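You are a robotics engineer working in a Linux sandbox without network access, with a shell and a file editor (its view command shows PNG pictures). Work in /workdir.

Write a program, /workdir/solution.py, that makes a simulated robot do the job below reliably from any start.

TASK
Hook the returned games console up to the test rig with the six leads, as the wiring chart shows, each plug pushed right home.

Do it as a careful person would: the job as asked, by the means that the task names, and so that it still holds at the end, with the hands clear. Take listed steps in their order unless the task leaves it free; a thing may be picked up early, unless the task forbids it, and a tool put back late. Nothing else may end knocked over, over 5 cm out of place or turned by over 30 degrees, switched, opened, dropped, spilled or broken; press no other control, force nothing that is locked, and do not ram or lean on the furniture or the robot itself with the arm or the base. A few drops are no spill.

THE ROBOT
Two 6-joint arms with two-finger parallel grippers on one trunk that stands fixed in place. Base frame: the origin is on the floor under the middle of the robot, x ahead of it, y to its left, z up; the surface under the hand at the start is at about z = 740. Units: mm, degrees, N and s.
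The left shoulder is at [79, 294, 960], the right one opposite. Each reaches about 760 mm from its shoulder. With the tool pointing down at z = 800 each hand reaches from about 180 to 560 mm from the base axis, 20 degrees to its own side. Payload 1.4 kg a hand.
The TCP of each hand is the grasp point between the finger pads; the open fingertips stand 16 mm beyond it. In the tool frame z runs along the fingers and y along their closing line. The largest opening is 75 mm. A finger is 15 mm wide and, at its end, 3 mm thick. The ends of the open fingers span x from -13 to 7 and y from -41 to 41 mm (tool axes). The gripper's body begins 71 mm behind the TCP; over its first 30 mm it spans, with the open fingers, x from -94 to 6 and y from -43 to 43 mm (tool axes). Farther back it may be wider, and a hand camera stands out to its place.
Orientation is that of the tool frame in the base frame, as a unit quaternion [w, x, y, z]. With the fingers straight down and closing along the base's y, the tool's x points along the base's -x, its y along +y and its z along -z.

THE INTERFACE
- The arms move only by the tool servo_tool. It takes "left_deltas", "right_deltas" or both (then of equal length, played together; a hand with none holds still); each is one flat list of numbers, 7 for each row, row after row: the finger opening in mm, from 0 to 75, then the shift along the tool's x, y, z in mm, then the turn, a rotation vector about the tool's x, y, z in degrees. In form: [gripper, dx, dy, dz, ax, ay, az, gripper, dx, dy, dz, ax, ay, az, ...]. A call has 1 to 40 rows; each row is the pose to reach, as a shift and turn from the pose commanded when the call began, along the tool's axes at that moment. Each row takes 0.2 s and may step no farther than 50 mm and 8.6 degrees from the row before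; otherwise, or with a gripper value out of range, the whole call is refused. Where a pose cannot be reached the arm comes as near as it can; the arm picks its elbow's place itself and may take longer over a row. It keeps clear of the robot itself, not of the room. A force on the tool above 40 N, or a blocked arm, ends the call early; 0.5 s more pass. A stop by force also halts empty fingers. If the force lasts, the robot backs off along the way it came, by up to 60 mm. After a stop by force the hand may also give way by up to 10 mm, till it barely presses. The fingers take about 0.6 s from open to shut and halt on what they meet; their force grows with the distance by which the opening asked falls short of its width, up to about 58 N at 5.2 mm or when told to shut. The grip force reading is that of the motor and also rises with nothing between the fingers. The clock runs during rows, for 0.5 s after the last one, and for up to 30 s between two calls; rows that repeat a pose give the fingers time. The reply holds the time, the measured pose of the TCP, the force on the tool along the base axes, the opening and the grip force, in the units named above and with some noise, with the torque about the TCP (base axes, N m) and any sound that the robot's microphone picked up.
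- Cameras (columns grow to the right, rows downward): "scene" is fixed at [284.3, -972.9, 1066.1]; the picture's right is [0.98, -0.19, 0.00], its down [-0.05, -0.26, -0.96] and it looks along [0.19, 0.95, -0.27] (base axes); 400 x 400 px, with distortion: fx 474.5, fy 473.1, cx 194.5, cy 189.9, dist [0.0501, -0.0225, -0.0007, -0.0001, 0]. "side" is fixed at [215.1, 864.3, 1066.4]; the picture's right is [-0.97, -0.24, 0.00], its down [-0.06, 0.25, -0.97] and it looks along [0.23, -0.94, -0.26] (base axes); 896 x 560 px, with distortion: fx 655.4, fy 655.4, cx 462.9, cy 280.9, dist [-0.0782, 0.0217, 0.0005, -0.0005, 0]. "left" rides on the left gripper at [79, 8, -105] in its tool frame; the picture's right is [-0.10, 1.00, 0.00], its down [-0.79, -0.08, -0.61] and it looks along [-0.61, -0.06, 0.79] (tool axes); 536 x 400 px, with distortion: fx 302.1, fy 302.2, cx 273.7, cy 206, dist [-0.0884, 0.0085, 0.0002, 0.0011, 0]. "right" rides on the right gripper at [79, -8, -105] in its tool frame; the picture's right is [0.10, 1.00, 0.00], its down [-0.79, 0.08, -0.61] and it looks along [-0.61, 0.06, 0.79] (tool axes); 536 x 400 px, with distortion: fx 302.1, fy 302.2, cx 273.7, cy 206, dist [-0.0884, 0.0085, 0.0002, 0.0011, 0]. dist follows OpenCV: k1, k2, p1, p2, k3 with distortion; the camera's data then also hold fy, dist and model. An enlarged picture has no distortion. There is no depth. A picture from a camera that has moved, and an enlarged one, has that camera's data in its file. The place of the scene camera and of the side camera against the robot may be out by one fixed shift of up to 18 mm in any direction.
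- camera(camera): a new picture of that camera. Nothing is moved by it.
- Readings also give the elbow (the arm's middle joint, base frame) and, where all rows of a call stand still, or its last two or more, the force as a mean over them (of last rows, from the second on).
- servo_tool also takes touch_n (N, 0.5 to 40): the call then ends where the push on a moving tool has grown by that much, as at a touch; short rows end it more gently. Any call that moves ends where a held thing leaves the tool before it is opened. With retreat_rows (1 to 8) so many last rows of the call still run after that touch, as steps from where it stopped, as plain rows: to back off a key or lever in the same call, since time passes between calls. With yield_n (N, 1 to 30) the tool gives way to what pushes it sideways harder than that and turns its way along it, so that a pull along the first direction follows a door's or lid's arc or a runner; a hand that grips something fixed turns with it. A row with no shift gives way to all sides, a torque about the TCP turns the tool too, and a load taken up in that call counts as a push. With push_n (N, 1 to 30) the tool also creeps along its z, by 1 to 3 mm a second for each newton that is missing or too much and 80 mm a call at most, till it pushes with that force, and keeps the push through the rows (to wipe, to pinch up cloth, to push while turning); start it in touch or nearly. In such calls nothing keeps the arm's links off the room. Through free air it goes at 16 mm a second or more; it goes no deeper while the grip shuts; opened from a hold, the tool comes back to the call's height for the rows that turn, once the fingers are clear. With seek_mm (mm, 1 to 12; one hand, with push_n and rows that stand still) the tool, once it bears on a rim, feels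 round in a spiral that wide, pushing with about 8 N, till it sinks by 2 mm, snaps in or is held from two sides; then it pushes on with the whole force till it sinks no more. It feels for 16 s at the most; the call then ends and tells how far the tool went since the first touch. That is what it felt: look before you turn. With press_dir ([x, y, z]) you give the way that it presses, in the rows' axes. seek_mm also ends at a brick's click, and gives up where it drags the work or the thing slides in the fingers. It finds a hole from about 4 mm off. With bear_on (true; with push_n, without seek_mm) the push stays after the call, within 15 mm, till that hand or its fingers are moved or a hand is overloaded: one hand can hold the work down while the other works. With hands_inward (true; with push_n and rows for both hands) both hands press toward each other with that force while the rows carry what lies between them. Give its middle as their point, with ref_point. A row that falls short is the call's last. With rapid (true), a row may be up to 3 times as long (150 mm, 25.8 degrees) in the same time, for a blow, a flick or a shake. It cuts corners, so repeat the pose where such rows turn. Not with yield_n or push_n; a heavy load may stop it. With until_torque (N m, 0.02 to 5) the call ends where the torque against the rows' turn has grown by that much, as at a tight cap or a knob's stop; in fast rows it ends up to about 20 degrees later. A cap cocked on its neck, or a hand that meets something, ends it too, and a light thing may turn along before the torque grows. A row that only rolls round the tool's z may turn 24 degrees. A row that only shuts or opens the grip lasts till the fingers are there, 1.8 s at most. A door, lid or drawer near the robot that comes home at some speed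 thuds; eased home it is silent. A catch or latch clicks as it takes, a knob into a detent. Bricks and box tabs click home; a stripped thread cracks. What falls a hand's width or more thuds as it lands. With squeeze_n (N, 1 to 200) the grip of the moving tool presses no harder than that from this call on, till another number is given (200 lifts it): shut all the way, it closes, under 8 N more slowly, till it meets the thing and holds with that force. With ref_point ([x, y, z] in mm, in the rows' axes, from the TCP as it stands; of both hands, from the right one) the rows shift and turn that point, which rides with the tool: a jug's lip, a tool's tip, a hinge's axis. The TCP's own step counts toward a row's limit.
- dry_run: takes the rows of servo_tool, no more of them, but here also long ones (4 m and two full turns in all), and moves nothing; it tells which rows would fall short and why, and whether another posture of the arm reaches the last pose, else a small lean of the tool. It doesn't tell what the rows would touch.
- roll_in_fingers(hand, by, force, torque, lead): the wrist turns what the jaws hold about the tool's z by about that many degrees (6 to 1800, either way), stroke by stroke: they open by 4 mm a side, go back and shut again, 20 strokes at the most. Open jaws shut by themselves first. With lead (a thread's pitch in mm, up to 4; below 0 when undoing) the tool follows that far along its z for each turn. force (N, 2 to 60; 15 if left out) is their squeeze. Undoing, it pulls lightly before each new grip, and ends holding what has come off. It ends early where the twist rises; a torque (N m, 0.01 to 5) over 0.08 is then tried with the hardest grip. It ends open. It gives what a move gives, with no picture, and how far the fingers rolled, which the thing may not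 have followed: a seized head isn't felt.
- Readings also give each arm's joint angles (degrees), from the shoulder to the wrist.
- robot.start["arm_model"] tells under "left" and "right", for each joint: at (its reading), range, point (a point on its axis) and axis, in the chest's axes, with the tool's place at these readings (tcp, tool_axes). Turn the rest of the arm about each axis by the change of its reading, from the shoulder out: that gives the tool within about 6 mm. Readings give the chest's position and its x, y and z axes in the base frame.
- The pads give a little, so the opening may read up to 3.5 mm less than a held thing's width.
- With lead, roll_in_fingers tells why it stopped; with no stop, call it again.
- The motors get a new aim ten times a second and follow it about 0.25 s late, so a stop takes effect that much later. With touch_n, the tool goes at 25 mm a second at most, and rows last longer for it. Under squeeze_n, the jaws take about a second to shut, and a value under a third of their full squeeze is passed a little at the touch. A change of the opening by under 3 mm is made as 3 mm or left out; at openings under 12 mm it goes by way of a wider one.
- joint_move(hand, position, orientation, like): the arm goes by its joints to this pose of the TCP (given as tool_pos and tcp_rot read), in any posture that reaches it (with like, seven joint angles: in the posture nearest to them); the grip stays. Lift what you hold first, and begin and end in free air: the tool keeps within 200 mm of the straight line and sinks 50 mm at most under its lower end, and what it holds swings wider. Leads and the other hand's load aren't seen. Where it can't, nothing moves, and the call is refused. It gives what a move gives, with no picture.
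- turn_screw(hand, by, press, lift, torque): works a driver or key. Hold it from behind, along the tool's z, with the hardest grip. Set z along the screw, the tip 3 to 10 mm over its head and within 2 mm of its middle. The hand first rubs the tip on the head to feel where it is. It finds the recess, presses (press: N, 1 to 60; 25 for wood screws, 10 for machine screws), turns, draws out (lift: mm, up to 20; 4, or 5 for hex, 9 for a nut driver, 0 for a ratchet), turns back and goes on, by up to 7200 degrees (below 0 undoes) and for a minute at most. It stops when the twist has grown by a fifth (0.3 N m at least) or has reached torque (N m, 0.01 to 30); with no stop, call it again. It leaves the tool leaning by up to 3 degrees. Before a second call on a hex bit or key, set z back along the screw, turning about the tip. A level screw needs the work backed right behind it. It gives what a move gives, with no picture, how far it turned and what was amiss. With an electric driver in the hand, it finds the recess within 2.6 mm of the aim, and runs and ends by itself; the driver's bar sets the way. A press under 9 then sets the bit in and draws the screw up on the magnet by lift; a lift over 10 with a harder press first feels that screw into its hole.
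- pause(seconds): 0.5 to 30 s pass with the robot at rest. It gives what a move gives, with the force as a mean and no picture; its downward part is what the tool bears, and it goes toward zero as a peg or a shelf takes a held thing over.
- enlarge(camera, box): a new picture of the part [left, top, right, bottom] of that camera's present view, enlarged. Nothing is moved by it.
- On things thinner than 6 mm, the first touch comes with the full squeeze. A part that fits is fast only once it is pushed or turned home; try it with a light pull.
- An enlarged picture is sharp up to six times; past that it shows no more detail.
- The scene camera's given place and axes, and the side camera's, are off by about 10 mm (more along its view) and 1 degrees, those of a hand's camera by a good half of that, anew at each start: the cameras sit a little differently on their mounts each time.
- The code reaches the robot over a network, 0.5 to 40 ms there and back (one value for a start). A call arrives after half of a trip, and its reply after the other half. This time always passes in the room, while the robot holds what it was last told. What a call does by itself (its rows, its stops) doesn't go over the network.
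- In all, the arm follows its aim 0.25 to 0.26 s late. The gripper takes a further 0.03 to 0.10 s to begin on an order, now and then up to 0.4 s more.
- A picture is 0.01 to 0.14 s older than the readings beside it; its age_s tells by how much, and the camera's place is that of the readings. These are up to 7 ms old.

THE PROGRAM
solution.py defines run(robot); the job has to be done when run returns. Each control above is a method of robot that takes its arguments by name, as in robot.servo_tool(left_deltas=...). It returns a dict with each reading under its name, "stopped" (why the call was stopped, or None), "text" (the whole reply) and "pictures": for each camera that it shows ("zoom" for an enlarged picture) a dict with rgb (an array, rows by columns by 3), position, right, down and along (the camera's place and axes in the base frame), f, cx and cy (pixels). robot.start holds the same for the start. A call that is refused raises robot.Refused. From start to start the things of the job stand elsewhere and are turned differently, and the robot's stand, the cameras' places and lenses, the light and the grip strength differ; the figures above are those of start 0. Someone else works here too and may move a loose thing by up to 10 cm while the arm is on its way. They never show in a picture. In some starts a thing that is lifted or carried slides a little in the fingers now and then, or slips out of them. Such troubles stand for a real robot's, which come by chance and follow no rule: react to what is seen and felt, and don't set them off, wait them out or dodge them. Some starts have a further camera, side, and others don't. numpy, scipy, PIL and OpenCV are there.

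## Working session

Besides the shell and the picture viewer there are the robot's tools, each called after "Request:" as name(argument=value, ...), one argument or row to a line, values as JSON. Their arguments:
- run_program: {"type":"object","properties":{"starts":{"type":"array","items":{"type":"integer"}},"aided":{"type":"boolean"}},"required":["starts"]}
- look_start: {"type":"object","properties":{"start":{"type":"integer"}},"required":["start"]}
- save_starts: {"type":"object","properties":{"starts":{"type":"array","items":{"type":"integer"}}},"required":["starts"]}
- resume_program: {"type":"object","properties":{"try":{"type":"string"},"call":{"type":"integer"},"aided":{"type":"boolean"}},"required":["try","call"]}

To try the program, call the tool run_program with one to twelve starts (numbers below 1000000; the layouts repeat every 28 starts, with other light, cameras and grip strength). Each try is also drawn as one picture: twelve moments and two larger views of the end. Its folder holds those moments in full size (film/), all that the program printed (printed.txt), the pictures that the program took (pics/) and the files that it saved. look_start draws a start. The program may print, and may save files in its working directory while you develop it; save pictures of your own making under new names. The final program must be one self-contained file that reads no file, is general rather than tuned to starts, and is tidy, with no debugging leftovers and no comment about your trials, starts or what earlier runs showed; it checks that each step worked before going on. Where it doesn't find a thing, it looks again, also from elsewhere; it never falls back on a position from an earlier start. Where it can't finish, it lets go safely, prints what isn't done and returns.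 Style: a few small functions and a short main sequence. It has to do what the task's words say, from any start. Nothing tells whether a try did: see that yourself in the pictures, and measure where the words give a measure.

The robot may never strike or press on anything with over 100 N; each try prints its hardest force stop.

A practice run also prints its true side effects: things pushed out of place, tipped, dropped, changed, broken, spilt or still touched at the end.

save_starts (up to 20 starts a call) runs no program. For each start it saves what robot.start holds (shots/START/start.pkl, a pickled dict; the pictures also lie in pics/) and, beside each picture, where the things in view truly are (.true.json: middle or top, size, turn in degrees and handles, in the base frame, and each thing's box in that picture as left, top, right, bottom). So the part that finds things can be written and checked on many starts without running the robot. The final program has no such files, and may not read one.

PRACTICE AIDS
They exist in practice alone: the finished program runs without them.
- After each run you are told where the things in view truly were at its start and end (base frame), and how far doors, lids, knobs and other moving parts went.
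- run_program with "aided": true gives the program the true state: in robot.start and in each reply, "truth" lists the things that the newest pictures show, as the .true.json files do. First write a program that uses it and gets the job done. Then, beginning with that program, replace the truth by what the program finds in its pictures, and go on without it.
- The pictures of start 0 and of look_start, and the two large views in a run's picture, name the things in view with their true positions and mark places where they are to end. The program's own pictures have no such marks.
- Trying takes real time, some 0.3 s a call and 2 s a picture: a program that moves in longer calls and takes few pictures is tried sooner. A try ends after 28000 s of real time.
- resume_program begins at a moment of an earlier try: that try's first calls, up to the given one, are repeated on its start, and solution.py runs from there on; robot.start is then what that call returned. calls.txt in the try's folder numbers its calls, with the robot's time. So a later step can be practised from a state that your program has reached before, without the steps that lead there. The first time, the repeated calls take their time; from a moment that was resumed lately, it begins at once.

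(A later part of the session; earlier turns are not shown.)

```bash
cd /workdir && cat src/d_plug* src/d_spot* src/e_hand*
```

```text
# ---------------------------------------------------------------- plugs

ROUNDING = 1.5  # of a body's edges
RIM = 0.2  # the shaded rim by which a body looks smaller than it is
MAP_STEP = 1.5  # a pixel's size in a map of the bench


def corners(low, high):
    return np.array(list(itertools.product(*zip(low, high))), float)


def body_corners(lead, margin=0.0, tip=0.0, boot=0.0):
    length, width, height = lead.body
    high = np.array([tip, width / 2, height / 2]) + margin
    return corners(np.array([-length - boot, -width / 2, -height / 2]) - margin, high)


def silhouette(view, plug, solid, rounding):
    """Points round a box with rounded edges as the view sees it, with their outward normals, in the plug's frame."""
    ring = solid[cv2.convexHull(np.float32(view.pixel(apply(plug, solid))), returnPoints=False).ravel()]
    sides, sight = np.roll(ring, -1, 0) - ring, apply(np.linalg.inv(plug), view.eye) - ring
    outward = unit(np.cross(sides, sight))
    outward *= np.sign((outward * (ring - solid.mean(0))).sum(1))[:, None]
    points, normals = [], []
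    for start, side, normal, before, ray in zip(ring, sides, outward, np.roll(outward, 1, 0), sight):
        shares = np.linspace(0, 1, int(np.clip(np.linalg.norm(np.cross(side, unit(ray))), 2, 14)))
        points += [start] + [start + share * side for share in shares]
        normals += [unit(normal + before)] + [normal] * len(shares)
    return np.array(points) + rounding * np.array(normals), np.array(normals)


def outline(view, lead, plug):
    """The part of the body's silhouette that the cable's boot doesn't hide."""
    points, normals = silhouette(view, plug, body_corners(lead, -ROUNDING), ROUNDING - RIM)
    boot = apply(plug, np.outer(np.arange(1, 16), [-1, 0, 0]) + [-lead.body[0], 0, 0])
    apart = np.linalg.norm(view.pixel(apply(plug, points))[:, None] - view.pixel(boot), axis=2).min(1)
    free = apart > 4 * view.scale(boot[0])
    return points[free], normals[free]


def tip_outline(view, lead, plug):
    """The part of the tip's silhouette that the body doesn't hide."""
    half = np.array([lead.hole[0], lead.hole[-1]]) / 2 - 1.3
    points, normals = silhouette(view, plug, corners((0, *-half), (lead.tip - 0.5, *half)), 0.5)
    body = cv2.convexHull(np.float32(view.pixel(apply(plug, body_corners(lead, 0.5)))))
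    free = [cv2.pointPolygonTest(body, pixel.tolist(), False) < 0 for pixel in view.pixel(apply(plug, points))]
    return points[free], normals[free]


def likeness(rgb, lead, bench):
    """From 0 to 1, how much these colours are like the lead's; bench is the colour of the lit bench."""
    r, g, b = np.moveaxis(np.log((rgb + 6) / (bench + 6)), -1, 0)
    tint = np.maximum(np.maximum(r, g), b) - np.minimum(np.minimum(r, g), b)
    grey = np.clip(2 - tint / 0.2, 0, 1)
    return np.clip({"red": (r - g - 0.5 * abs(g - b)) / 0.5, "green": (g - np.maximum(r, b)) / 0.25,
                    "blue": (np.minimum(b - r, 2 * (b - g))) / 0.5, "yellow": (np.minimum(r, g) - b - 0.1) / 0.6,
                    "black": grey * (-g - 0.45) / 0.45, "white": grey * (g - 0.03) / 0.25}[lead.name], 0, 1)


def edge_strengths(view, lead, bench, pixels, normals, steps):
    """How much like the plug's border the picture is at each of the steps along each normal."""
    spots = pixels[:, None] + steps[:, None] * normals[:, None]
    (inner, seen), (outer, seen_too) = (view.sample(spots + 1.2 * k * normals[:, None]) for k in (-1, 1))
    change = np.linalg.norm((inner - outer) / (inner + outer + 30), axis=-1)
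    drop = likeness(inner, lead, bench) - likeness(outer, lead, bench)
    return change, np.tanh(change / 0.08) * (0.6 + drop) * (seen & seen_too)


def fit_plug(view, lead, prior, spread, tries, bench):
    """The pose of a plug in a view and the share of its outline that is seen there.

    Of the tries, each a step from the prior, those whose outlines lie best on the picture's edges are refined.
    """
    def projected(plug, points, normals):
        pixels = view.pixel(apply(plug, points))
        return pixels, unit(view.pixel(apply(plug, points + 0.1 * normals)) - pixels)

    def support(plug, shape, slack):
        if len(shape[0]) == 0:
            return 0.0, 0.0
        steps = np.linspace(-slack, slack, 5) * scale
        change, strength = edge_strengths(view, lead, bench, *projected(plug, *shape), steps)
        return np.tanh(change / 0.08).max(1).mean(), strength.max(1).mean()

    def score(plug, body, tip, slack):
        strain = np.square(offset(prior, plug) / spread).sum()
        return support(plug, body, slack)[1] + 0.015 * len(tip[0]) ** 0.8 * support(plug, tip, 0.7)[0] - 0.012 * strain

    def refined(plug):
        for reach in (1.6, 1.0, 0.6, 0.5):
            points, normals = outline(view, lead, plug)
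            pixels, normals = projected(plug, points, normals)
            steps = np.arange(-1, 1, 0.5 / max(reach * scale, 2.5)) * max(reach * scale, 2.5)
            change, strength = edge_strengths(view, lead, bench, pixels, normals, steps)
            best = (strength * np.sqrt(change) * (1 - 0.4 * (steps / steps[0]) ** 2)).argmax(1)
            at = np.arange(len(best)), best
            weight = np.maximum(change - 0.6 * change[at][:, None], 0) * (abs(steps - steps[best][:, None]) < 2)
            pixels = pixels + normals * (weight @ steps / (weight.sum(1) + 1e-9))[:, None]
            good = strength[at] > 0.15
            plug, misses = solve_pose(view, plug, prior, np.divide(spread, 3), points[good], pixels[good],
                                      normals[good], max(0.15 * scale, 0.4))
        seen = max(view.sample(pixels[None])[1].sum(), 0.4 * len(pixels))
        share = np.minimum(strength[at][good] / 0.6, 1)[misses < 2].sum() / seen
        return score(plug, outline(view, lead, plug), tip_outline(view, lead, plug), 0.25), plug, share

    scale = view.scale(prior[:3, 3])
    shapes = {roll: [shape(view, lead, prior @ pose(turn=(roll, 0, 0))) for shape in (outline, tip_outline)]
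              for roll in set(tries[:, 3])}
    scores = np.array([score(moved(prior, step), *shapes[step[3]], 0.7) for step in tries])
    fits = []
    while len(fits) < 5 and scores.max() > -9:
        step = tries[scores.argmax()]
        fits.append(refined(moved(prior, step)))
        scores[np.linalg.norm((tries - step) * (1, 1, 1, 0.15, 0.4, 0.3), axis=1) < 3.2] = -9
    return max(fits, key=lambda fit: fit[0])[1:]


def plug_shapes(like, lead):
    """Where a map of likeness shows a plug with its cable behind it, as (score, place, way) in complex numbers."""
    def along(us, vs):
        """The likeness on these lines of each try, as an array of tries by us by vs."""
        spots = np.complex64((tries[:, None, None] + ways[:, None, None] * np.add.outer(us, 1j * np.array(vs))) / MAP_STEP)
        flat = spots.reshape(len(tries), -1)
        return cv2.remap(like, flat.real.copy(), flat.imag.copy(), cv2.INTER_LINEAR).reshape(spots.shape)

    length, width, height = lead.body
    blobs = cv2.GaussianBlur(like, (0, 0), 4 / MAP_STEP) - cv2.GaussianBlur(like, (0, 0), 14 / MAP_STEP)
    shifts = np.add.outer(np.arange(-10, 11, 2) + length / 2, [-2j, 0, 2j]).ravel()
    ways = np.repeat(np.exp(1j * np.radians(np.arange(0, 360, 5))), len(shifts))
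    lengthwise = np.linspace(2 - length, -2, 10)
    for row, col in np.argwhere((blobs > 0.15) & (blobs == cv2.dilate(blobs, np.ones((19, 19))))):
        tries = MAP_STEP * (col + 1j * row) + ways * np.resize(shifts, len(ways))
        body = sum(along(lengthwise, [2 - size / 2, 0, size / 2 - 2]).mean(1).min(1) for size in (width, height)) / 2
        sides = along(lengthwise, [-width / 2 - 8, width / 2 + 8]).mean(1).max(1)
        ahead = along(np.arange(lead.tip + 7, lead.tip + 20, 3), [-3, 0, 3]).max(2).mean(1)
        rear = along(-length - np.arange(8, 32, 3), [-9, -3, -1.5, 0, 1.5, 3, 9])
        shoulders = rear[..., [0, -1]].max(2).mean(1)
        cable = rear[..., 1:-1].max(2).mean(1) - shoulders
        scores = (body - np.max([sides, ahead, shoulders], 0)) * (0.5 + 0.5 * np.clip(2 * cable, 0, 1)) + 0.1 * cable
        yield scores.max(), tries[scores.argmax()], ways[scores.argmax()]


def spot_plugs(view, lead):
    """The places on the bench that look like a plug of this lead, as (score, pose), the best first."""
    xs, ys = grid(np.arange(150, 600, MAP_STEP), view.eye[1] + np.arange(-260, 260, MAP_STEP))
    points = np.stack([xs, ys, np.full_like(xs, BENCH + lead.body[2] / 2)], -1)
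    colours, seen = view.sample(view.pixel(points))
    colours[~seen] = np.median(colours[seen], 0)
    bench, found = np.float32(cv2.medianBlur(np.uint8(colours), 41)), []
    for sheen in (1, 1.3):
        for score, place, way in plug_shapes(np.float32(likeness(colours, lead, sheen * bench) * seen), lead):
            plug = pose(points[0, 0] + (place.real, place.imag, 0), (0, 0, np.angle(way, True)))
            if score > 0.25 and view.sample(view.pixel(apply(plug, body_corners(lead, 1, 6, 10)))[None])[1].all():
                found.append((score, plug))
    return sorted(found, key=lambda spot: -spot[0])


def cable_behind(view, lead, plug):
    """By how much it looks more like the lead's cable behind a plug's body than in front of it."""
    def cable(xs, ys):
        colours, seen = view.sample(view.pixel(apply(plug, np.stack([xs, ys, 0 * xs - 1], -1))))
        return (likeness(colours, lead, np.median(colours, (0, 1))) * seen)[abs(ys[:, 0]) < 6].max(0).mean()

    xs, ys = grid(range(15, 28, 2), range(-15, 16))
    return cable(-lead.body[0] - xs, ys) - cable(xs, ys)

# ---------------------------------------------------------------- arms

JOINTS = [0, 1, 3, 4, 5, 6]
FRICTION = np.array([0.26, 0.95, 0.55, 0.35, 0.4, 0.33])  # how far each joint trails its aim
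RUN_UP = np.array([1.3, 3, 2.6, 1.8, 1.6, 1.5])  # how far each joint has to turn till it trails steadily
MOST_SAG = np.array([2, 2.5, 2.5, 6, 6, 4])  # how far each joint's aim may be set off against a load
STIFFNESS = np.array([80, 80, 80, 10, 10, 10])  # N m to the radian
FINGER = ((16, -7, 2.6), (0, -17, 5.2), (-16, -29, 9.2), (-52, -57, 23), (-71, -94, 25))  # z, front x, thickness
FINGER_BACK = 6.5
FINGERTIP = 16.5  # how far below the TCP the leaning fingers end
TILT = 25  # the fingers' forward lean on a plug, which keeps them off the boxes
MOST_LEAN = 48  # how far the fingers may lean sideways on the bench


def tool_at(point, yaw=0.0, tilt=0.0):
    return pose(point, (0, 0, yaw)) @ pose(turn=(0, 180 - tilt, 0))


def finger_pieces(opening, margin):
    """The corners of convex pieces that make up the fingers, in the tool's frame."""
    for side, ends in itertools.product((-1, 1), zip(FINGER, FINGER[1:])):
        yield np.array([(x, side * (opening / 2 + y), z + margin) for z, front, thick in ends
                        for x in (front - margin, FINGER_BACK + margin) for y in (-margin, thick + margin)])


class Hand:
    """One arm with its gripper and camera.  Its poses are those that the motors read."""

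    def __init__(self, robot, side):
        self.robot, self.side, self.sign = robot, side, 1 if side == "left" else -1
        self.model = {key: np.array(value, float) for key, value in robot.start["arm_model"][side].items()}
        self.chest = np.round(robot.start["chest position"])
        self.snapped, self.grip, self.lag, self.drive, self.sags = False, 75, np.zeros(6), np.zeros(6), [np.zeros(6)]
        self.read(robot.start)
        self.aim, self.aim_known = self.tool, False
        self.lens = View(robot.start["pictures"][side])
        self.told_mount = self.mount = None
        self.bench, self.faces, self.turns = None, {}, {}

    def call(self, control, **arguments):
        try:
            reply = getattr(self.robot, control)(**arguments)
        except self.robot.Refused as refusal:
            raise Setback(str(refusal)) from refusal
        self.snapped |= "snap" in str(reply.get("heard"))
        if reply.get('heard'): say('  HEARD', control, reply['heard'])  # DEV
        return reply

    def read(self, reply):
        w, x, y, z = reply[self.side + "_tcp_rot"]
        self.tool = pose(reply[self.side + "_tool_pos"], np.degrees(Rotation.from_quat([x, y, z, w]).as_rotvec()))
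        self.force = np.array(reply[self.side + "_wrist_force"])  # DEV
        self.opening = reply[self.side + "_width"]
        self.posture = list(reply[self.side + "_joint angles"])
        self.joints = np.array(self.posture)[JOINTS]
        self.stopped = reply.get("stopped") or "out of reach" in reply.get("text", "")
        self.reply = reply  # DEV

    def forward(self, joints):
        """The tool's pose at these joint angles, and how it shifts and turns for a degree of each."""
        T, axes, pivots = pose(self.chest), [], []
        for k, angle in zip(JOINTS, joints):
            axis, pivot = unit(self.model["axis"][k]), self.model["point"][k]
            axes.append(T[:3, :3] @ axis)
            pivots.append(apply(T, pivot))
            T = T @ pose(pivot, axis * (angle - self.model["at"][k])) @ pose(-pivot)
        T = T @ pose(self.model["tcp"], np.degrees(Rotation.from_matrix(self.model["tool_axes"].T).as_rotvec()))
        return T, np.c_[np.radians(np.cross(axes, T[:3, 3] - pivots)), axes].T

    def inverse(self, tool):
        joints = self.joints.copy()
        for _ in range(30):
            T, J = self.forward(joints)
            step = np.linalg.lstsq(J, (offset(T, tool).reshape(2, 3) @ T[:3, :3].T).ravel(), rcond=None)[0]
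            joints += step * min(1, 20 / (abs(step).max() + 1e-9))
            if abs(step).max() < 1e-3:
                break
        return (joints + 180) % 360 - 180

    def jump(self, tool):
        """Go by the joints, in free air."""
        x, y, z, w = Rotation.from_matrix(tool[:3, :3]).as_quat().tolist()
        self.read(self.call("joint_move", hand=self.side, position=tool[:3, 3].tolist(), orientation=[w, x, y, z],
                            like=self.posture))
        self.aim, self.aim_known = tool, not self.stopped

    def send(self, *aims, speed=150, grip=None, wait=0, may_stop=False):
        """Lead the arm's aim through these poses."""
        self.grip = self.grip if grip is None else grip
        path = [self.aim]
        for aim in aims:
            start, step = path[-1], offset(path[-1], aim)
            rows = int(max(np.linalg.norm(step[:3]) / (0.2 * speed), np.linalg.norm(step[3:]) / max(8, speed / 30))) + 1
            path += [moved(start, step * (k + 1) / rows) for k in range(rows)]
        path = path[1:] + path[-1:] * wait
        for first in range(0, len(path), 40):
            part = path[first:first + 40]
            rows = [float(value) for aim in part for value in (self.grip, *offset(self.aim, aim))]
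            self.read(self.call("servo_tool", **{self.side + "_deltas": rows}, rapid=speed > 250))
            self.aim = part[-1]
            if self.stopped:
                say('  STOP', self.reply['stopped'], [l for l in self.reply['text'].split('\n') if 'out of reach' in l])  # DEV
                self.aim, self.aim_known = self.tool, False
                check(may_stop, "the arm was stopped")
                return

    def rise(self):
        """Go up into free air, and there make sure of the aim."""
        if self.aim[2, 3] < 830:
            self.send(pose((0, 0, 850 - self.aim[2, 3])) @ self.aim, may_stop=True)
        if not self.aim_known:
            with suppress(Setback):
                self.jump(pose((0, 0, np.clip(870 - self.tool[2, 3], -10, 15))) @ self.tool)

    def travel(self, tool, may_stop=False):
        """Rise and go to a pose with open fingers, turning the way round that the wrist can."""
        self.rise()
        self.lag = np.median(self.sags, 0) + self.drive
        midway = self.forward((self.joints + self.inverse(tool)) / 2)[0]
        midway[:3, 3] = (self.aim + tool)[:3, 3] / 2
        self.send(midway, tool, speed=240, grip=75, may_stop=may_stop)

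    def strain(self, tool):
        """By how many degrees a joint would leave its handy range at this pose; below 0 where there's some to spare."""
        joints, (low, high) = self.inverse(tool), self.model["range"][JOINTS].T
        if abs(offset(self.forward(joints)[0], tool)).max() > 1:
            return 99
        return max(24 - joints[2], joints[2] - high[2] + 15, *(low + 3 - joints), *(joints - high + 3))

    def can_reach(self, tool):
        return self.strain(tool) < 0

    def line_up(self, tool, run, within, tries):
        """Come to rest at a pose after a run, so that each joint's friction is taken up for going on that way."""
        goal = self.inverse(tool)
        run_up = goal - self.inverse(pose(np.negative(run)) @ tool)
        drive, run_up = np.sign(run_up) * FRICTION, np.sign(run_up) * np.maximum(abs(run_up), RUN_UP)
        self.lag, self.drive = self.lag - self.drive + drive, drive
        for _ in range(tries):
            self.send(*(self.forward(goal + self.lag - share * run_up)[0] for share in (1, 1, *np.linspace(1, 0, 9))))
            error, miss = goal - self.inverse(self.tool), self.tool[:3, 3] - tool[:3, 3]
            self.lag += np.clip(error, -2, 2) * np.clip(abs(error) / 0.3, 0.5, 1)
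            self.lag = drive + np.clip(self.lag - drive, -MOST_SAG, MOST_SAG)
            say('   line', miss, self.lag - self.drive)  # DEV
            if np.linalg.norm(np.cross(miss, unit(run))) < within and np.linalg.norm(miss) < 3 * within:
                self.sags.append(self.lag - drive)
                break
        check(np.linalg.norm(miss) < 16, "the hand is held back")

    def aim_for(self, tool, push=(0, 0, 0), point=(0, 0, 0)):
        """The aim that brings the lined-up tool to a pose, and makes a point of it push there with a force."""
        joints = self.inverse(tool)
        wrench = np.r_[push, np.cross(tool[:3, :3] @ point, push) * np.radians(1)]
        torque = np.degrees(self.forward(joints)[1].T @ wrench) / 1000
        return self.forward(joints + self.lag + np.degrees(torque / STIFFNESS))[0]

    def relax(self):
        """Stop pushing on what the tool holds or touches."""
        self.send(self.forward(self.inverse(self.tool) + self.lag - self.drive)[0], speed=240, may_stop=True)

    def view(self, picture):
        """A picture of this hand's camera, with the fingers masked."""
        view = View(picture)
        if self.mount is None:
            self.told_mount = self.mount = np.linalg.solve(self.tool, view.camera)
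        view.tool = view.camera @ np.linalg.inv(self.told_mount)
        view.camera = view.tool @ self.mount
        for piece in (*finger_pieces(self.opening, 0.3), corners((-94, -62, -85), (9, 62, -58))):
            view.hide(apply(view.tool, piece))
        return view

    def look(self, at=None, span=0):
        """The camera's whole view, or an enlarged one that reaches span mm to each side of a point."""
        if at is None:
            return self.view(self.call("camera", camera=self.side)["pictures"][self.side])
        self.lens.camera, size = self.tool @ self.mount, np.array(self.lens.rgb.shape[1::-1])
        half = size / 2 * np.clip(2 * span * self.lens.scale(at) / size[0], 1 / 6, 0.98)
        middle = np.clip(self.lens.pixel(at), half, size - half)
        box = np.round(np.r_[middle - half, middle + half]).astype(int).tolist()
        return self.view(self.call("enlarge", camera=self.side, box=box)["pictures"]["zoom"])

    def find_fingertips(self, views):
        """Learn where the camera sits against the open fingers, from views in which only they stay the same."""
        slopes, angles = grid(np.arange(-0.42, 0.42, 0.001), np.radians(np.arange(24, 40, 0.05)))
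        rays = np.stack([-np.sin(angles), slopes, np.cos(angles)], -1)
        image = np.max([v.sample(v.pixel(v.eye + 99 * rays @ v.tool[:3, :3].T))[0].mean(2) for v in views], 0)
        dark = image < (np.median(image) + np.percentile(image, 2)) / 2
        tips = []
        for columns in (slopes[0] < 0, slopes[0] >= 0):
            _, parts = cv2.connectedComponents(np.uint8(dark & columns))
            finger = parts == np.bincount(parts[-1][parts[-1] > 0]).argmax()
            row = np.argmax(finger.sum(1) > 6) + 20
            tips.append((angles[row, 0], slopes[row][finger[row]].mean()))
        (angle, slope), (skew, spread) = np.mean(tips, 0), np.subtract(tips[1], tips[0])
        sight = np.array([-np.sin(angle), slope, np.cos(angle)])
        self.mount = pose(turn=-np.degrees(skew / spread) * sight) @ self.mount
        self.mount[:3, 3] = (FINGER_BACK, 0, 11.3) - sight * (self.opening + 2.9) / spread
        say('camera roll', -np.degrees(skew / spread), self.mount[:3, 3] - self.told_mount[:3, 3])  # DEV
        self.bench = np.median(views[1].rgb[:150].reshape(-1, 3), 0)
```

```bash
cd /workdir && cat src/f_find* src/g_pick*
```

```text
# ---------------------------------------------------------------- finding things

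def park(hand):
    hand.travel(tool_at((330, hand.sign * 480, 900)), may_stop=True)


def look_from(hand, point, tilt):
    """A view with the open hand at a point, leaning forward by the tilt or as much more as the arm needs."""
    for tool in (tool_at(point, 0, tilt + more) for more in range(0, 30, 4)):
        if hand.can_reach(tool):
            hand.travel(tool, may_stop=True)
            break
    return hand.look()


def squared(view, seen):
    """Where the hand would have to go to reach the origin of a frame that is seen turned, though it stands square."""
    return view.tool[:3, 3] + (seen[:3, 3] - view.tool[:3, 3]) @ seen[:3, :3]


def note_face(hand, view, socket, seen):
    """Keep the place of the middle of a socket's face, and the turn with which this hand sees it."""
    hand.faces[socket.face] = squared(view, seen) - (0, socket.y, 0)
    hand.turns[socket.face] = pose(-seen[:3, 3]) @ seen


def search_socket(view, socket, guess):
    """The best fit of a socket near the guess or beside it, and the number of marks that agree with it."""
    best = guess, 0
    for y, x in ((0, 0), *itertools.product((-35, 35, -70, 70, -105, 105, -140, 140), (0,)), (0, -45), (0, 45)):
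        fit = fit_socket(view, socket, guess @ pose((x, y, 0)), (20, 40, 12, 4, 4, 5), 24)
        best = max(best, fit, key=lambda fit: fit[1])
        if best[1] >= 20:
            break
    return best


def find_face(hand, name, guess):
    """Find the rig's or the console's face round about a guess at its middle.  Tells whether it was found."""
    socket = sorted((socket for socket in SOCKETS if socket.face == name), key=lambda s: -hand.sign * s.y)[1]
    guess = guess + (0, socket.y, 0)
    for x, y in ((-115, -40), (-125, -130), (-125, 60), (-160, -80), (-95, 10)):
        view = look_from(hand, (guess[0] + x, guess[1] + hand.sign * y, 847), 20)
        seen, count = search_socket(view, socket, pose(guess))
        say(name, 'face', offset(np.eye(4), seen), count)  # DEV
        if count >= 15:
            note_face(hand, view, socket, seen)
            return True
    return False


def room_before_boxes(hand, points):
    """How far each of these points lies in front of the boxes."""
    console, rig = hand.faces["console"], hand.faces["rig"]
    limit = np.where(abs(points[..., 1] - rig[1]) < 475, rig[0], 999)
    return np.where(abs(points[..., 1] - console[1]) < 160, console[0], limit) - points[..., 0]


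def survey(hand, shift=0):
    """Views of the bench on this hand's side, set right by the turn with which the hand sees the boxes."""
    ys = [hand.sign * max(hand.sign * hand.faces["rig"][1] + y + 2 * shift, y / 2 - 25) for y in (440, 255, 70)]
    views = [look_from(hand, (310 + shift, y, 915), -10) for y in ys[::-1]]
    views += [look_from(hand, (425 + shift, y, 905), 11) for y in ys]
    for view in views:
        view.camera = pose(view.tool[:3, 3]) @ hand.turns["rig"].T @ pose(-view.tool[:3, 3]) @ view.camera
    return views


def may_be_loose(hand, lead, plug, ports):
    """Whether a plug that is seen there would be neither on a box nor in one of the ports."""
    middle = apply(plug, (-lead.body[0] / 2, 0, 0))
    plugged = abs(heading(plug)) < 35 and any(np.linalg.norm((middle - port)[:2]) < 55 for port in ports)
    return room_before_boxes(hand, middle) > -12 and not plugged


def loose_plugs(hand, views, lead, ports=()):
    """The likely places of the lead's loose plugs, the likeliest first."""
    found = []
    for score, plug in sorted((spot for view in views for spot in spot_plugs(view, lead)), key=lambda s: -s[0]):
        same = [spot for spot in found if np.linalg.norm(spot[1][:3, 3] - plug[:3, 3]) < 50]
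        score *= np.clip(room_before_boxes(hand, plug[:3, 3]) / 30, 0.3, 1)
        if same:
            same[0][0] += 0.3 * score * (same[0][1][:3, 0] @ plug[:3, 0] > 0.8)
        elif may_be_loose(hand, lead, plug, ports):
            found.append([score, plug])
    found.sort(key=lambda spot: (abs(spot[1][1, 3] - hand.faces["rig"][1]) > 550, -spot[0]))
    say(lead.name, [(round(float(s), 2), *np.r_[p[:2, 3], heading(p)].astype(int).tolist()) for s, p in found[:4]])  # DEV
    return [plug for _, plug in found]


def both_ends(lead, plugs):
    """The ends of a lead that lies stretched out: the likeliest of these plugs, and the one that goes with it."""
    if not plugs:
        return []
    length = lead.cable + 2 * lead.body[0] + 20
    opposite = plugs[0] @ pose((-length, 0, 0), (0, 0, 180))
    others = [plug for plug in plugs if plug[:3, 0] @ opposite[:3, 0] > 0.5
              and -70 < np.linalg.norm(plug[:3, 3] - plugs[0][:3, 3]) - length < 35]
    return [plugs[0], (others + [opposite])[0]]


# ---------------------------------------------------------------- picking up

def steps(xs=(0,), ys=(0,), zs=(0,), rolls=(0,), pitches=(0,), yaws=(0,)):
    return np.array(list(itertools.product(xs, ys, zs, rolls, pitches, yaws)), float)


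def level(plug):
    return pose(plug[:3, 3], (0, 0, heading(plug)))


def grip_spot(lead, plug):
    return apply(plug, (6 - lead.body[0], 0, 0))


def clearance(taken, point):
    """How far a point lies from the nearest of these points on the bench."""
    return np.linalg.norm(np.reshape(taken, (-1, 2)) - point[:2], axis=1).min(initial=99)


def hold_on(lead, back=-4, opening=0, lean=0, yaw=0, tilt=TILT):
    """The tool's pose in a plug's frame, with the fingertips as low as its underside, so far back from its rear."""
    rise = FINGERTIP - lead.body[2] / 2 + opening / 4 * abs(np.sin(np.radians(lean)))
    return pose((-lead.body[0] - back, 0, 0), (lean, 0, 0)) @ tool_at((0, 0, rise), yaw, tilt)


def finger_room(hand, tool, opening):
    """How far the fingers stay from the boxes at this pose of the tool near the bench."""
    points = np.vstack([np.linspace(piece[:4], piece[4:], 8).reshape(-1, 3) for piece in finger_pieces(opening, 0)])
    points = apply(tool, points)
    return room_before_boxes(hand, points[points[:, 2] < points[:, 2].min() + 62]).min()


def plan_hold(hand, lead, plug, back, opening, roll, *angles):
    """The hold on a lying plug that leans most nearly by the roll within the arm's reach, and its room to the boxes."""
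    options = []
    for lean, yaw, tilt in itertools.product(*angles):
        hold = hold_on(lead, back, opening, roll + lean, yaw, tilt)
        room = finger_room(hand, level(plug) @ hold, opening)
        options.append((abs(lean) + min(1.3 * abs(yaw), 33) + tilt + 3 * max(0, 4 - room), hold, room))
        PX.info[id(hold)] = int(roll + lean), yaw, tilt  # DEV
    for _, hold, room in sorted(options, key=lambda option: option[0]):
        if all(hand.can_reach(pose((0, 0, z)) @ level(plug) @ hold) for z in (0, 90)):
            say('  hold', back, PX.info[id(hold)], room)  # DEV
            return hold, room
    return None, -np.inf


def marked_roll(plug):
    return roll_of(plug) if abs(roll_of(plug)) > 12 else 0


def plan_grip(hand, lead, plug, tilt=TILT):
    if abs(roll_of(plug)) > MOST_LEAN:
        return None, -np.inf
    return plan_hold(hand, lead, plug, -4, lead.body[1] + 16, marked_roll(plug),
                     (0, -6, 6, -12, 12), (0, -12, 12, -22, 22), (tilt, TILT + 10))


def plan_pinch(hand, lead, plug, back=12):
    return plan_hold(hand, lead, plug, back, 18, np.clip(marked_roll(plug) / 3, -17, 17),
                     (0, -9, 9, -18, 18), (0, -15, 15, 180), (TILT, TILT + 10))


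def tool_over(hand, lead, plug, height):
    """The tool's pose at that height over a grip on a plug or a pinch of its cable, kept off the boxes."""
    hold = plan_grip(hand, lead, plug)[0]
    hold = plan_pinch(hand, lead, plug)[0] if hold is None else hold
    check(hold is not None, "the plug is out of reach")
    tool = level(plug) @ hold
    return pose(height * upward(tool) + (min(0, room_before_boxes(hand, plug[:3, 3]) - 45), 0, 0)) @ tool


def upward(tool):
    """The steepest way up between the fingers, for a millimetre of height."""
    return (np.array([0, 0, 1]) - tool[2, 1] * tool[:3, 1]) / (1 - tool[2, 1] ** 2)


def fit_rolled(view, lead, plug, bench):
    """A fit near this pose that allows for any roll of the plug and for a wrong distance from the camera."""
    sight = np.r_[unit(apply(np.linalg.inv(level(plug)), view.eye)), 0, 0, 0]
    tries = steps(range(-8, 9, 2), range(-4, 5, 2), rolls=range(-75, 91, 15))
    plug, share = fit_plug(view, lead, level(plug), (14, 8, 10, 60, 3.5, 8),
                           np.vstack([tries + far * sight for far in (-12, 0, 12, 24)]), bench)
    alike = 90 if len(lead.hole) == 1 else 180
    return plug @ pose(turn=(-alike * round(roll_of(plug) / alike), 0, 0)), share


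def see_lying(hand, lead, plug, span, reach, turn):
    """A closer look at a plug that lies within reach and turn of this pose.

    Gives its pose, the share of its outline that is seen, and how clearly its cable is seen to leave at the rear.
    """
    view = hand.look(apply(plug, (-lead.body[0] / 2, 0, 0)), span)
    yaws = range(-12, 13, 6) if turn > 3 else (0,)
    tries = steps(range(-reach - 2, reach + 3, 2), range(-reach, reach + 1, 2), yaws=yaws)
    tries[:, :3] = tries[:, :3] @ level(plug)[:3, :3].T @ plug[:3, :3]
    seen, share = fit_plug(view, lead, plug, (reach + 2, reach, 5, turn, turn, 2 * turn), tries, hand.bench)
    if share < 0.85:
        other = fit_rolled(view, lead, seen, hand.bench)
        say('  rolled', share, offset(level(seen), other[0]), other[1])  # DEV
        seen, share = other if other[1] > max(share + 0.1, 0.78) else (seen, share)
    say('  plug', seen[:3, 3], heading(seen), int(roll_of(seen)), offset(plug, seen), share)  # DEV
    check(share > 0.45, "no plug is seen there")
    return seen, share, cable_behind(view, lead, level(seen))


def hover(hand, lead, plug):
    """Go over a plug that lies about there and find it again from close by."""
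    for _ in range(2):
        hand.travel(tool_over(hand, lead, level(plug), 90) @ pose((15, 0, 0)))
        near = [spot for _, spot in spot_plugs(hand.look(), lead) if np.linalg.norm(spot[:3, 3] - plug[:3, 3]) < 45]
        plug, share, cable = see_lying(hand, lead, (near + [plug])[0], 60, 16, 3.5)
        say('  tail', cable, len(near))  # DEV
        check(share + abs(cable) > 1.25, "what lies there isn't the plug")
        if cable > 0:
            hand.grip = lead.body[1] + 30
            hand.line_up(tool_over(hand, lead, plug, 60), (6, 0, -35), 1.5, 1)
            return see_lying(hand, lead, plug, 50, 8, 2)[0]
        plug = plug @ pose((-lead.body[0], 0, 0), (0, 0, 180))
    raise Setback("it's unclear which way the plug points")


def close_on(hand, lead, plug, hold, room, opening, leeway):
    """Lower the fingers to the bench at a hold on the plug and shut them.  Gives the plug's pose in the tool's frame."""
    hand.grip, down = opening, (0 if room > 12 else 0.43, 0, 0) - upward(level(plug) @ hold)
    hand.line_up(pose(-18 * down) @ level(plug) @ hold, 35 * down, 1.5, 3)
    plug = see_lying(hand, lead, plug, 36, 6, 1.5)[0]
    goal = level(plug) @ hold
    for depth in (-7, 5, 9, 13):
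        hand.send(hand.aim_for(pose(depth * down) @ goal), speed=30)
        miss = (hand.tool - goal)[:3, 3] - min(depth, 0) * down
        say('  down', depth, miss @ goal[:3, 1], miss[2], 'room', room)  # DEV
        check(abs(miss @ goal[:3, 1]) < leeway and miss[2] < leeway, "something is in the fingers' way", Crowded)
        if depth > 0 and miss[2] + depth > 2.5:
            break
    held = np.linalg.solve(hand.tool, plug)
    hand.send(hand.aim, grip=0, wait=3)
    say('  width', hand.opening - lead.body[1])  # DEV
    return held


def grips(hand, lead):
    return -3 < hand.opening - lead.body[1] < 1


def pick_up(hand, lead, plug, tilt):
    """Take the plug that lies there by its sides.  Gives its pose in the tool's frame."""
    hold, room = plan_grip(hand, lead, plug, tilt)
    check(room > -2, "there is no room for the fingers", Crowded)
    held = close_on(hand, lead, plug, hold, room, lead.body[1] + 16, 6.5)
    check(grips(hand, lead), "the plug isn't squarely between the fingers", Crowded)
    hand.send(pose((0, 0, 75)) @ hand.aim, speed=100)
    middle, way = apply(held, (-lead.body[0] / 2, 0, 0)) * (1, 0, 1), unit(held[:3, 0] * (1, 0, 1))
    return pose(middle + way * lead.body[0] / 2, (0, np.degrees(np.arctan2(-way[2], way[0])), 0))


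def see_held(hand, lead, held, spread, tries):
    """The held plug's pose in the tool's frame, near the supposed one."""
    check(grips(hand, lead), "the plug has slipped")
    view = hand.look(apply(hand.tool @ held, (-10, 0, 0)), 30)
    plug, share = fit_plug(view, lead, view.tool @ held, spread, tries, hand.bench)
    say('  held', offset(view.tool @ held, plug), share, 'w', hand.opening - lead.body[1])  # DEV
    return np.linalg.solve(view.tool, plug) if share > 0.4 else held


def laid_flat(hand, aim, plug, place):
    """The aim that lays a plug, taken up with this aim, at a place, and as nearly upright as the hand can turn it."""
    for share in np.linspace(1, 0, 11):
        goal = place @ pose(turn=(-share * marked_roll(plug), 0, 0)) @ np.linalg.solve(level(plug), aim)
        leaning = np.degrees(np.arcsin(abs(goal[2, 1])))
        if leaning < MOST_LEAN and finger_room(hand, goal, 25) > 0 and hand.can_reach(goal):
            break
    say('  flat', int(roll_of(plug)), share, leaning)  # DEV
    return goal


def let_go(hand):
    """Open the fingers a little and draw them up and away."""
    if hand.grip == 0:
        hand.send(hand.aim, grip=hand.opening + 10, wait=2, may_stop=True)
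    if hand.aim[2, 3] < 820:
        clear = pose(30 * unit(upward(hand.aim)) - (6, 0, 0)) @ hand.aim
        hand.send(clear, pose((-14, 0, 850 - clear[2, 3])) @ clear, speed=100, may_stop=True)


def put_back(hand, place):
    """Lay the held plug where the tool took it up."""
    off_boxes = pose((-max(0, 80 - room_before_boxes(hand, hand.tool[:3, 3])), 0, 0)) @ hand.aim
    over = pose((min(0, off_boxes[0, 3] - place[0, 3]), 0, 75)) @ place
    hand.send(off_boxes, pose((0, 0, over[2, 3] - off_boxes[2, 3])) @ off_boxes, over, pose((0, 0, -70)) @ over, speed=120)
```

```bash
cd /workdir && cat src/h_dock* src/z_main*
```

```text
# ---------------------------------------------------------------- plugging in

FAR, NEAR, STEADY = (24, (12, 12, 8, 1.5, 1.5, 3)), (8, (4, 4, 4, 0.7, 0.7, 0.7)), (4, (1.5, 1.5, 1.5, 0.3, 0.3, 0.3))
ASKEW = 24, (20, 20, 15, 4, 4, 5)
MAYBE_IN, SURELY_IN, WELL_IN = 0.4, 1.6, 4  # depths of a tip in its hole; at the last the plug stays there by itself
PRESSED = {"console": (16, (8, 3, 2, 0.4, 0.6, 2)), "rig": (12, (4, 3, 2, 0.4, 0.6, 0.6))}


class Dock:
    """A socket and the hand that serves it.  Places are those of the held plug's tip in the socket's frame.

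    The motors read the tool's turn wrongly by some degrees.  The face's seen turn tells by how much, so turns are
    reckoned from it, while shifts go along the base's axes, to which the boxes stand square.
    """

    def __init__(self, hand, socket):
        self.hand, self.socket, self.lead = hand, socket, socket.lead
        self.held, self.rest, self.home, self.tilt, self.roll = None, None, False, TILT, 0

    @property
    def origin(self):
        return self.hand.faces[self.socket.face] + (0, self.socket.y, 0)

    @property
    def turn(self):
        return self.hand.turns[self.socket.face]

    def plan(self):
        """Lean the hand as much as the arm needs to reach the socket: sideways for a round tip, else forward."""
        for k in range(3):
            self.tilt, self.roll = (TILT, -13 * k * self.hand.sign) if len(self.lead.hole) == 1 else (TILT + 5 * k, 0)
            self.held = np.linalg.inv(hold_on(self.lead, tilt=self.tilt))
            if self.hand.can_reach(self.tool_for((self.lead.tip + 25, 0, 0))):
                break
        say('  plan', self.socket.label, self.tilt, self.roll)  # DEV

    def tip(self):
        return self.held @ pose((self.lead.tip, 0, 0))

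    def tool_for(self, place, angles=(0, 0, 0)):
        square = pose(place, np.add(angles, (self.roll, 0, 0))) @ np.linalg.inv(self.tip())
        tool = self.turn @ square
        tool[:3, 3] = self.origin + square[:3, 3]
        return tool

    def where(self):
        square = self.turn.T @ self.hand.tool
        square[:3, 3] = self.hand.tool[:3, 3] - self.origin
        return (square @ self.tip())[:3, 3]

    def frame(self, view):
        """Where the socket appears in a view."""
        return pose(view.tool[:3, 3]) @ self.turn @ pose(self.origin - view.tool[:3, 3])

    def see(self, reach, spread, least=4, view=None):
        """Look at the face again.  Tells whether enough of its marks were seen."""
        if view is None:
            view = self.hand.look()
            view.hide(apply(view.tool @ self.held, body_corners(self.lead, 0.5)))
        seen, count = fit_socket(view, self.socket, self.frame(view), spread, reach)
        say('  face', offset(self.frame(view), seen), count)  # DEV
        if count >= least:
            note_face(self.hand, view, self.socket, seen)
        return count >= least

    def line_up(self, place, within, tries):
        self.hand.line_up(self.tool_for(place), (18, 0, 0), within, tries)

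    def aim(self, place, force=0.0, angles=(0, 0, 0)):
        return self.hand.aim_for(self.tool_for(place, angles), (force, 0, 0), self.tip()[:3, 3])

    def see_held(self, reach):
        """Find how the plug has turned between the pads, with its front within reach of where it was."""
        self.held = see_held(self.hand, self.lead, self.held, (0.8, 0.2, reach / 2.1, 4, 2.2 + 0.4 * reach, 0.3),
                             steps(zs=range(-reach, reach + 1), pitches=(-4, 0, 4)))

    def back_off(self):
        self.hand.send(self.aim((-12, *self.where()[1:])), speed=120)


def inspect(dock):
    """Look at the socket with the open hand.  Gives the depth to which a plug's tip is in it, or None if it's empty."""
    hand, lead, face = dock.hand, dock.lead, dock.socket.face
    for x, y in ((-65, 0), (-85, -30), (-85, 30)):
        view = look_from(hand, dock.origin + (x, y, 68), TILT)
        if dock.see(24, (15, 15, 12, 2, 2, 3), 12, view) or dock.see(12, (5, 5, 5, 1, 1, 1.5), 4, view):
            view = hand.look(dock.origin - (12, 0, 0), 55)
            dock.see(*STEADY, view=view)
            hole = match_mark(view, dock.frame(view), dock.socket, marks(dock.socket)[0], 4, 0.3)
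            if hole and hole[2] > 0.92:
                say('  INSPECT', dock.socket.label, dock.home, 'empty', hole[2])  # DEV
                return None
            home = dock.frame(view) @ pose(turn=(dock.roll, 0, 0))
            plug, share = fit_plug(view, lead, home, (8, 1.2, 1, 2 + abs(dock.roll), 0.8, 2),
                                   steps(range(2 - lead.tip, 2), range(-2, 3), range(-2, 3)), hand.bench)
            say('  INSPECT', dock.socket.label, dock.home, offset(home, plug), share, 'hole', hole and round(float(hole[2]), 2))  # DEV
            if share > 0.63:
                return lead.tip + offset(home, plug)[0]
        elif y == 0 and not dock.home:
            find_face(hand, face, hand.faces[face])
    say('  INSPECT', dock.socket.label, dock.home, 'UNKNOWN')  # DEV
    return lead.tip if dock.home else None


def approach(dock):
    """Bring the lifted plug before its socket, turning it only when well off the boxes."""
    hand, ahead = dock.hand, dock.tool_for((-60, 0, 50))
    hand.send(pose((min(0, ahead[0, 3] - hand.aim[0, 3]), 0, 0)) @ hand.aim, ahead)
    dock.line_up((-35, 0, 28), 3, 4)
    dock.held = see_held(hand, dock.lead, dock.held, (5, 0.2, 1.5, 8, 2, 0.3),
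                         steps(range(-9, 10), pitches=(-6, -3, 0, 3, 6)))
    check(dock.see(*FAR, least=6) or dock.see(*ASKEW, least=6), "the socket isn't to be seen")
    dock.line_up((-16, 0, 16), 2, 2)
    dock.see(*NEAR)


def come_to(dock, place, within):
    """Line the tip up at a place as the camera sees it."""
    for _ in range(4):
        dock.line_up(place, within, 4)
        if not dock.see(*STEADY):
            dock.see(*NEAR)
        say('  at', dock.where(), truth_near(dock))  # DEV
        if np.linalg.norm((dock.where() - place)[1:]) < 1.3 * within:
            break


def feel_face(dock):
    """Touch the face over the socket, to learn how far the tip stands out."""
    come_to(dock, (-10, 0, 6), 1)
    dock.hand.send(dock.aim((2, 0, 6)), dock.aim((3.5, 0, 6), 3), speed=15, wait=1)
    dock.see(*NEAR)
    say('  TOUCH', dock.lead.name, dock.where(), truth_near(dock))  # DEV
    dock.held = dock.held @ pose((-dock.where()[0], 0, 0))
    dock.see_held(6)
    dock.back_off()


def is_in(dock, depth):
    return dock.where()[0] > depth and np.linalg.norm(dock.where()[1:]) < 3.4


def enter(dock, y, z):
    """Set the tip to the hole with this offset and press lightly."""
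    come_to(dock, (-6, y, z), 0.5)
    stroke = [dock.aim((x, y, z)) for x in np.linspace(-6, 0.5, 5)]
    dock.hand.send(*stroke[1:], *(dock.aim((0.5 + force / 5, y, z), force) for force in range(1, 11)), wait=1,
                   may_stop=True)
    dock.see(*PRESSED[dock.socket.face])
    dock.see_held(2)
    say('  PECK', (y, z), dock.where(), truth_near(dock))  # DEV


def shove(dock, force, rock):
    """Push for a second while rocking the plug about its tip."""
    place = dock.where() + (3, 0, 0)
    aims = [dock.aim(place, max(5, share * force), swing * rock)
            for share, swing in ((0.55, 1), (1, 1), (1, 0.3), (1, -0.6), (1, -1), (0.55, -0.5), (0, 0))]
    dock.hand.send(*aims, speed=740, may_stop=True)


def push_home(dock):
    """Push ever harder till the plug snaps in, or has come out of the hole."""
    hand = dock.hand
    for force in (15, 21, 27, 33, 39):
        depth = MAYBE_IN if force == 15 else SURELY_IN
        for rock in (2 + force / 25) * np.eye(3):
            shove(dock, force, rock)
            if hand.stopped:
                dock.see(*PRESSED[dock.socket.face])
            say('  shove', force, rock.argmax(), dock.where(), hand.snapped, truth_near(dock))  # DEV
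            if hand.snapped or not is_in(dock, depth):
                break
        dock.see(*PRESSED[dock.socket.face])
        say('  PUSH', force, dock.where(), hand.snapped, truth_near(dock))  # DEV
        if hand.snapped or not is_in(dock, SURELY_IN):
            break
        dock.see_held(2)


def plug_in(dock):
    """Bring the held plug to its socket and push it till it snaps home or stands well in."""
    hand, pushes = dock.hand, 0
    approach(dock)
    for y, z in ((0, 0), (0, 0), (0, -1.2), (0, 1.2), (1.2, 0), (-1.2, 0)):
        if y == z == 0:
            feel_face(dock)
        enter(dock, y, z)
        if is_in(dock, MAYBE_IN) and not hand.snapped:
            push_home(dock)
            pushes += 1
        if hand.snapped or pushes == 3 or is_in(dock, WELL_IN):
            break
        dock.back_off()


def push_again(dock, depth):
    """Grip a plug that stands part way in its socket afresh, and push it home."""
    hand, lead = dock.hand, dock.lead
    dock.plan()
    hand.grip = lead.body[1] + 16
    dock.line_up((depth - 10, 0, 35), 2, 2)
    dock.see(*NEAR)
    come_to(dock, (depth, 0, 0), 0.8)
    hand.send(hand.aim, grip=0, wait=3)
    check(grips(hand, lead), "the plug isn't squarely between the fingers")
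    push_home(dock)


def serve(dock, work, *arguments):
    """Work on a plug and note whether it snapped home.  One that won't stay in its socket is laid back on the bench."""
    hand = dock.hand
    hand.snapped = False
    with suppress(Setback):
        work(dock, *arguments)
    hand.relax()
    dock.home = hand.snapped
    say('  DONE', dock.home, dock.where())  # DEV
    if not dock.home and not is_in(dock, WELL_IN) and hand.grip == 0 and hand.opening > 3:
        put_back(hand, dock.rest)


def truth_near(dock):  # DEV
    found = plugs_true(dock.hand.robot.last, dock.lead.name)  # DEV
    return [np.r_[c, (y + 180) % 360 - 180, t or 0] for c, y, t in found if np.linalg.norm(c - dock.hand.tool[:3, 3]) < 60]  # DEV


# ---------------------------------------------------------------- the job

Job = namedtuple("Job", "hand lead docks taken")  # taken: points on the bench that the other leads take up


def ports(job):
    return [dock.origin for dock in job.docks if dock.home]


def first_end_first(job, ends):
    """A lead's ends in their order: the console's first, unless that leaves much slack or the other out of reach."""
    inner, outer = sorted(ends, key=lambda plug: plug[1, 3] * job.hand.sign)
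    spans = [np.linalg.norm(dock.origin - (70, 0, 0) - other[:3, 3]) for dock, other in zip(job.docks, (outer, inner))]
    dragged = outer @ pose((min(0, job.lead.cable - spans[0]), 0, 0))
    handy = job.hand.strain(dragged @ hold_on(job.lead)) < 8
    say('  ends', spans, job.hand.strain(dragged @ hold_on(job.lead)), job.hand.strain(outer @ hold_on(job.lead)))  # DEV
    return [inner, outer] if handy and spans[0] + 120 > spans[1] else [outer, inner]


def find_plug(job, attempt):
    """Go over one of the lead's loose plugs and give its pose."""
    plugs = loose_plugs(job.hand, survey(job.hand, (0, 20, -20)[attempt % 3]), job.lead, ports(job))
    if plugs and not ports(job):
        ends = first_end_first(job, both_ends(job.lead, plugs))
        plugs = ends + [plug for plug in plugs if not any(plug is end for end in ends)]
    for plug in plugs[:4]:
        with suppress(Setback):
            say('  try', job.lead.name, plug[:2, 3], heading(plug))  # DEV
            return hover(job.hand, job.lead, plug)
    raise Setback("no loose plug is to be seen")


def freer_place(job, plug):
    """A pose near a plug's where it would lie handier for the arm and clearer of the boxes and the other cables.

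    A rolled plug is to go well forward, to draw out the bends of its cable that keep it so.
    """
    def worth(shift):
        place, forward = pose(shift) @ level(plug), shift @ plug[:3, 0]
        room = room_before_boxes(hand, apply(place, body_corners(lead, tip=lead.tip))).min()
        tug = sum(np.linalg.norm(spot + shift - port) - max(np.linalg.norm(spot - port), 0.9 * lead.cable)
                  for port in ports(job))
        return (min(clearance(job.taken, spot + shift), 32) + 2 * min(room, 28 + roll) - 3 * max(0, tug)
                - 2 * max(-5, hand.strain(place @ hold_on(lead)))
                - 0.15 * np.linalg.norm(shift) + 0.25 * min(0, forward) + roll / 150 * forward)

    hand, lead, spot, roll = job.hand, job.lead, grip_spot(job.lead, plug), min(abs(marked_roll(plug)), 50)
    shifts = [far * pose(turn=(0, 0, way))[:3, 0] for far in (25, 40, 55, 75) for way in range(0, 360, 30)]
    return pose(max(shifts, key=worth)) @ level(plug)


def pull_clear(job, plug, attempt=0):
    """Draw a plug to a freer place by its cable and roll it flat on the way; one on edge either way round by turns."""
    hand, lead, plug = job.hand, job.lead, hover(job.hand, job.lead, plug)
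    back = 12 if marked_roll(plug) else (12, 22, 32)[attempt % 3]
    if abs(roll_of(plug)) > 60 and attempt % 3 == 1:
        plug = plug @ pose(turn=(180, 0, 0))
    (hold, room), place = plan_pinch(hand, lead, plug, back), freer_place(job, plug)
    check(hold is not None, "the plug is out of reach")
    say('  PULL', lead.name, grip_spot(lead, plug)[:2], grip_spot(lead, place)[:2], clearance(job.taken, grip_spot(lead, plug)), clearance(job.taken, grip_spot(lead, place)), hand.strain(plug @ hold_on(lead)), hand.strain(place @ hold_on(lead)))  # DEV
    close_on(hand, lead, plug, hold, room, 18, 20)
    goal = laid_flat(hand, hand.aim, plug, place)
    hand.send(pose((0, 0, 16)) @ hand.aim, pose((0, 0, 16)) @ goal, pose((0, 0, 4)) @ goal, speed=60)


def fill(job, attempt):
    """Take a loose plug to an empty socket; where that fails, leave it ready for another try."""
    hand, plug = job.hand, find_plug(job, attempt)
    dock = [dock for dock in job.docks if not dock.home][-1 if plug[1, 0] * hand.sign > 0 else 0]
    say('==', job.lead.name, dock.socket.label, plug[:2, 3], heading(plug))  # DEV
    dock.plan()
    try:
        dock.held = pick_up(hand, job.lead, plug, dock.tilt)
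    except Crowded:
        say('CROWDED', sys.exc_info()[1])  # DEV
        let_go(hand)
        return pull_clear(job, plug, attempt)
    dock.rest = laid_flat(hand, pose((0, 0, -75)) @ hand.aim, plug, level(plug))
    serve(dock, plug_in)


def tend(job, attempt):
    """Look at a lead's two sockets and do the next thing that they need.  Tells whether both plugs were home."""
    for dock in job.docks:
        depth = inspect(dock)
        dock.home = dock.home and depth is not None
        if depth is not None and not dock.home and dock.rest is not None:
            say('== again', dock.socket.label, depth)  # DEV
            serve(dock, push_again, depth)
            return False
    if all(dock.home for dock in job.docks):
        return True
    fill(job, attempt)
    return False


def connect(job, attempts):
    """Work on a lead till both of its plugs are seen home.  Tells whether they already were."""
    for attempt in attempts:
        with suppress(Setback):
            if tend(job, attempt):
                break
        let_go(job.hand)
    park(job.hand)
    return attempt == attempts[0]


def look_round(hands):
    """Learn how the cameras sit and find the boxes with each hand.  Gives the plugs that were seen of each lead."""
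    guess, ends = np.array([535, -60, BENCH + SOCKET_HEIGHT]), {}
    for hand in hands.values():
        park(hand)
    for hand in hands.values():
        hand.find_fingertips([look_from(hand, (380, hand.sign * y, 880), -5) for y in (330, 200, 70)])
        check(find_face(hand, "rig", guess), "the rig isn't to be seen")
        guess = hand.faces["rig"]
        check(find_face(hand, "console", guess - (10, 0, 0)), "the console isn't to be seen")
        views = survey(hand)
        ends |= {lead: both_ends(lead, loose_plugs(hand, views, lead)) for lead in LEADS if lead.hand == hand.side}
        park(hand)
    return ends


def bow(one, other):
    """Points that a lead takes up when it's plugged into these two docks: its cable's bow, and room by its plugs."""
    half, turn = (one.origin - other.origin)[1] / 2, np.linspace(0, np.pi, 50)
    deep = np.sqrt(max(0, 2 * ((one.lead.cable + 6) / np.pi) ** 2 - half ** 2))
    cable = (one.origin + other.origin)[:2] / 2 + np.c_[-40 - deep * np.sin(turn), half * np.cos(turn)]
    return [*cable, *(dock.origin[:2] + (x, y) for dock in (one, other) for x in (-55, -35, -15) for y in (-14, 0, 14))]


def lane(ends):
    """Points along a lead that lies stretched out between these ends."""
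    return np.linspace(ends[0][:2, 3], ends[1][:2, 3], 50) if ends else np.zeros((50, 2))


def hindrance(first, later, ends):
    """How much it hampers the work to plug in the first pair of docks before the later one."""
    def crowding(lead, taken, room):
        return sum(max(0, room - clearance(taken, grip_spot(lead, plug))) ** 2 for plug in ends[lead])

    lead, taken, cable = later[0].lead, bow(*first), lane(ends[later[0].lead])
    detours = [sum(np.linalg.norm(dock.origin[:2] - (40, 0) - point) for dock in later) - lead.cable
               for point in taken if clearance(cable, point) < 7]
    inward = 0 < later[0].socket.y / first[0].socket.y < 1
    return (crowding(lead, taken, 40) + 8 * crowding(first[0].lead, cable, first[0].lead.body[1] / 2 + 16)
            + 0.1 * (max([40] + detours) - 40) ** 2 + 120 * inward)


def plan_jobs(docks, ends):
    """The leads in the order that keeps each clearest of the other cables, and else from the middle outward."""
    pairs = {lead: [dock for dock in docks if dock.lead is lead] for lead in LEADS}
    costs = {(a, b): hindrance(pairs[a], pairs[b], ends) for a, b in itertools.permutations(LEADS, 2)}
    order = min(itertools.permutations(LEADS), key=lambda leads: sum(map(costs.get, itertools.combinations(leads, 2))))
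    say('order', [lead.name for lead in order], [(a.name, b.name, int(costs[a, b])) for a, b in itertools.combinations(order, 2) if costs[a, b] > 150])  # DEV
    return [Job(pairs[lead][0].hand, lead, pairs[lead], [point for first in order[:k] for point in bow(*pairs[first])])
            for k, lead in enumerate(order)]


def make_room(job, ends):
    """Draw this lead's plugs aside where an earlier lead's cable would come to lie over them."""
    covered = [plug for plug in ends[job.lead] if clearance(job.taken, grip_spot(job.lead, plug)) < 18]
    job.taken.extend(point for lead in LEADS if lead is not job.lead for point in lane(ends[lead]))
    for plug in covered:
        with suppress(Setback):
            say('== room', job.lead.name, plug[:2, 3])  # DEV
            pull_clear(job, plug)
        let_go(job.hand)
        park(job.hand)


def run(robot):
    hands = {side: Hand(robot, side) for side in ("left", "right")}
    docks = [Dock(hands[socket.lead.hand], socket) for socket in SOCKETS]
    with suppress(Setback):
        ends = look_round(hands)
        jobs = plan_jobs(docks, ends)
        for job in jobs:
            make_room(job, ends)
        for first in range(0, 24, 6):
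            untouched = [connect(job, range(first, first + 6)) for job in jobs]
            say('seated', sum(dock.home for dock in docks))  # DEV
            if all(untouched):
                break
    for dock in docks:
        if not dock.home:
            print(f"Not done: the {dock.lead.name} plug isn't home in {dock.socket.label}.")
```

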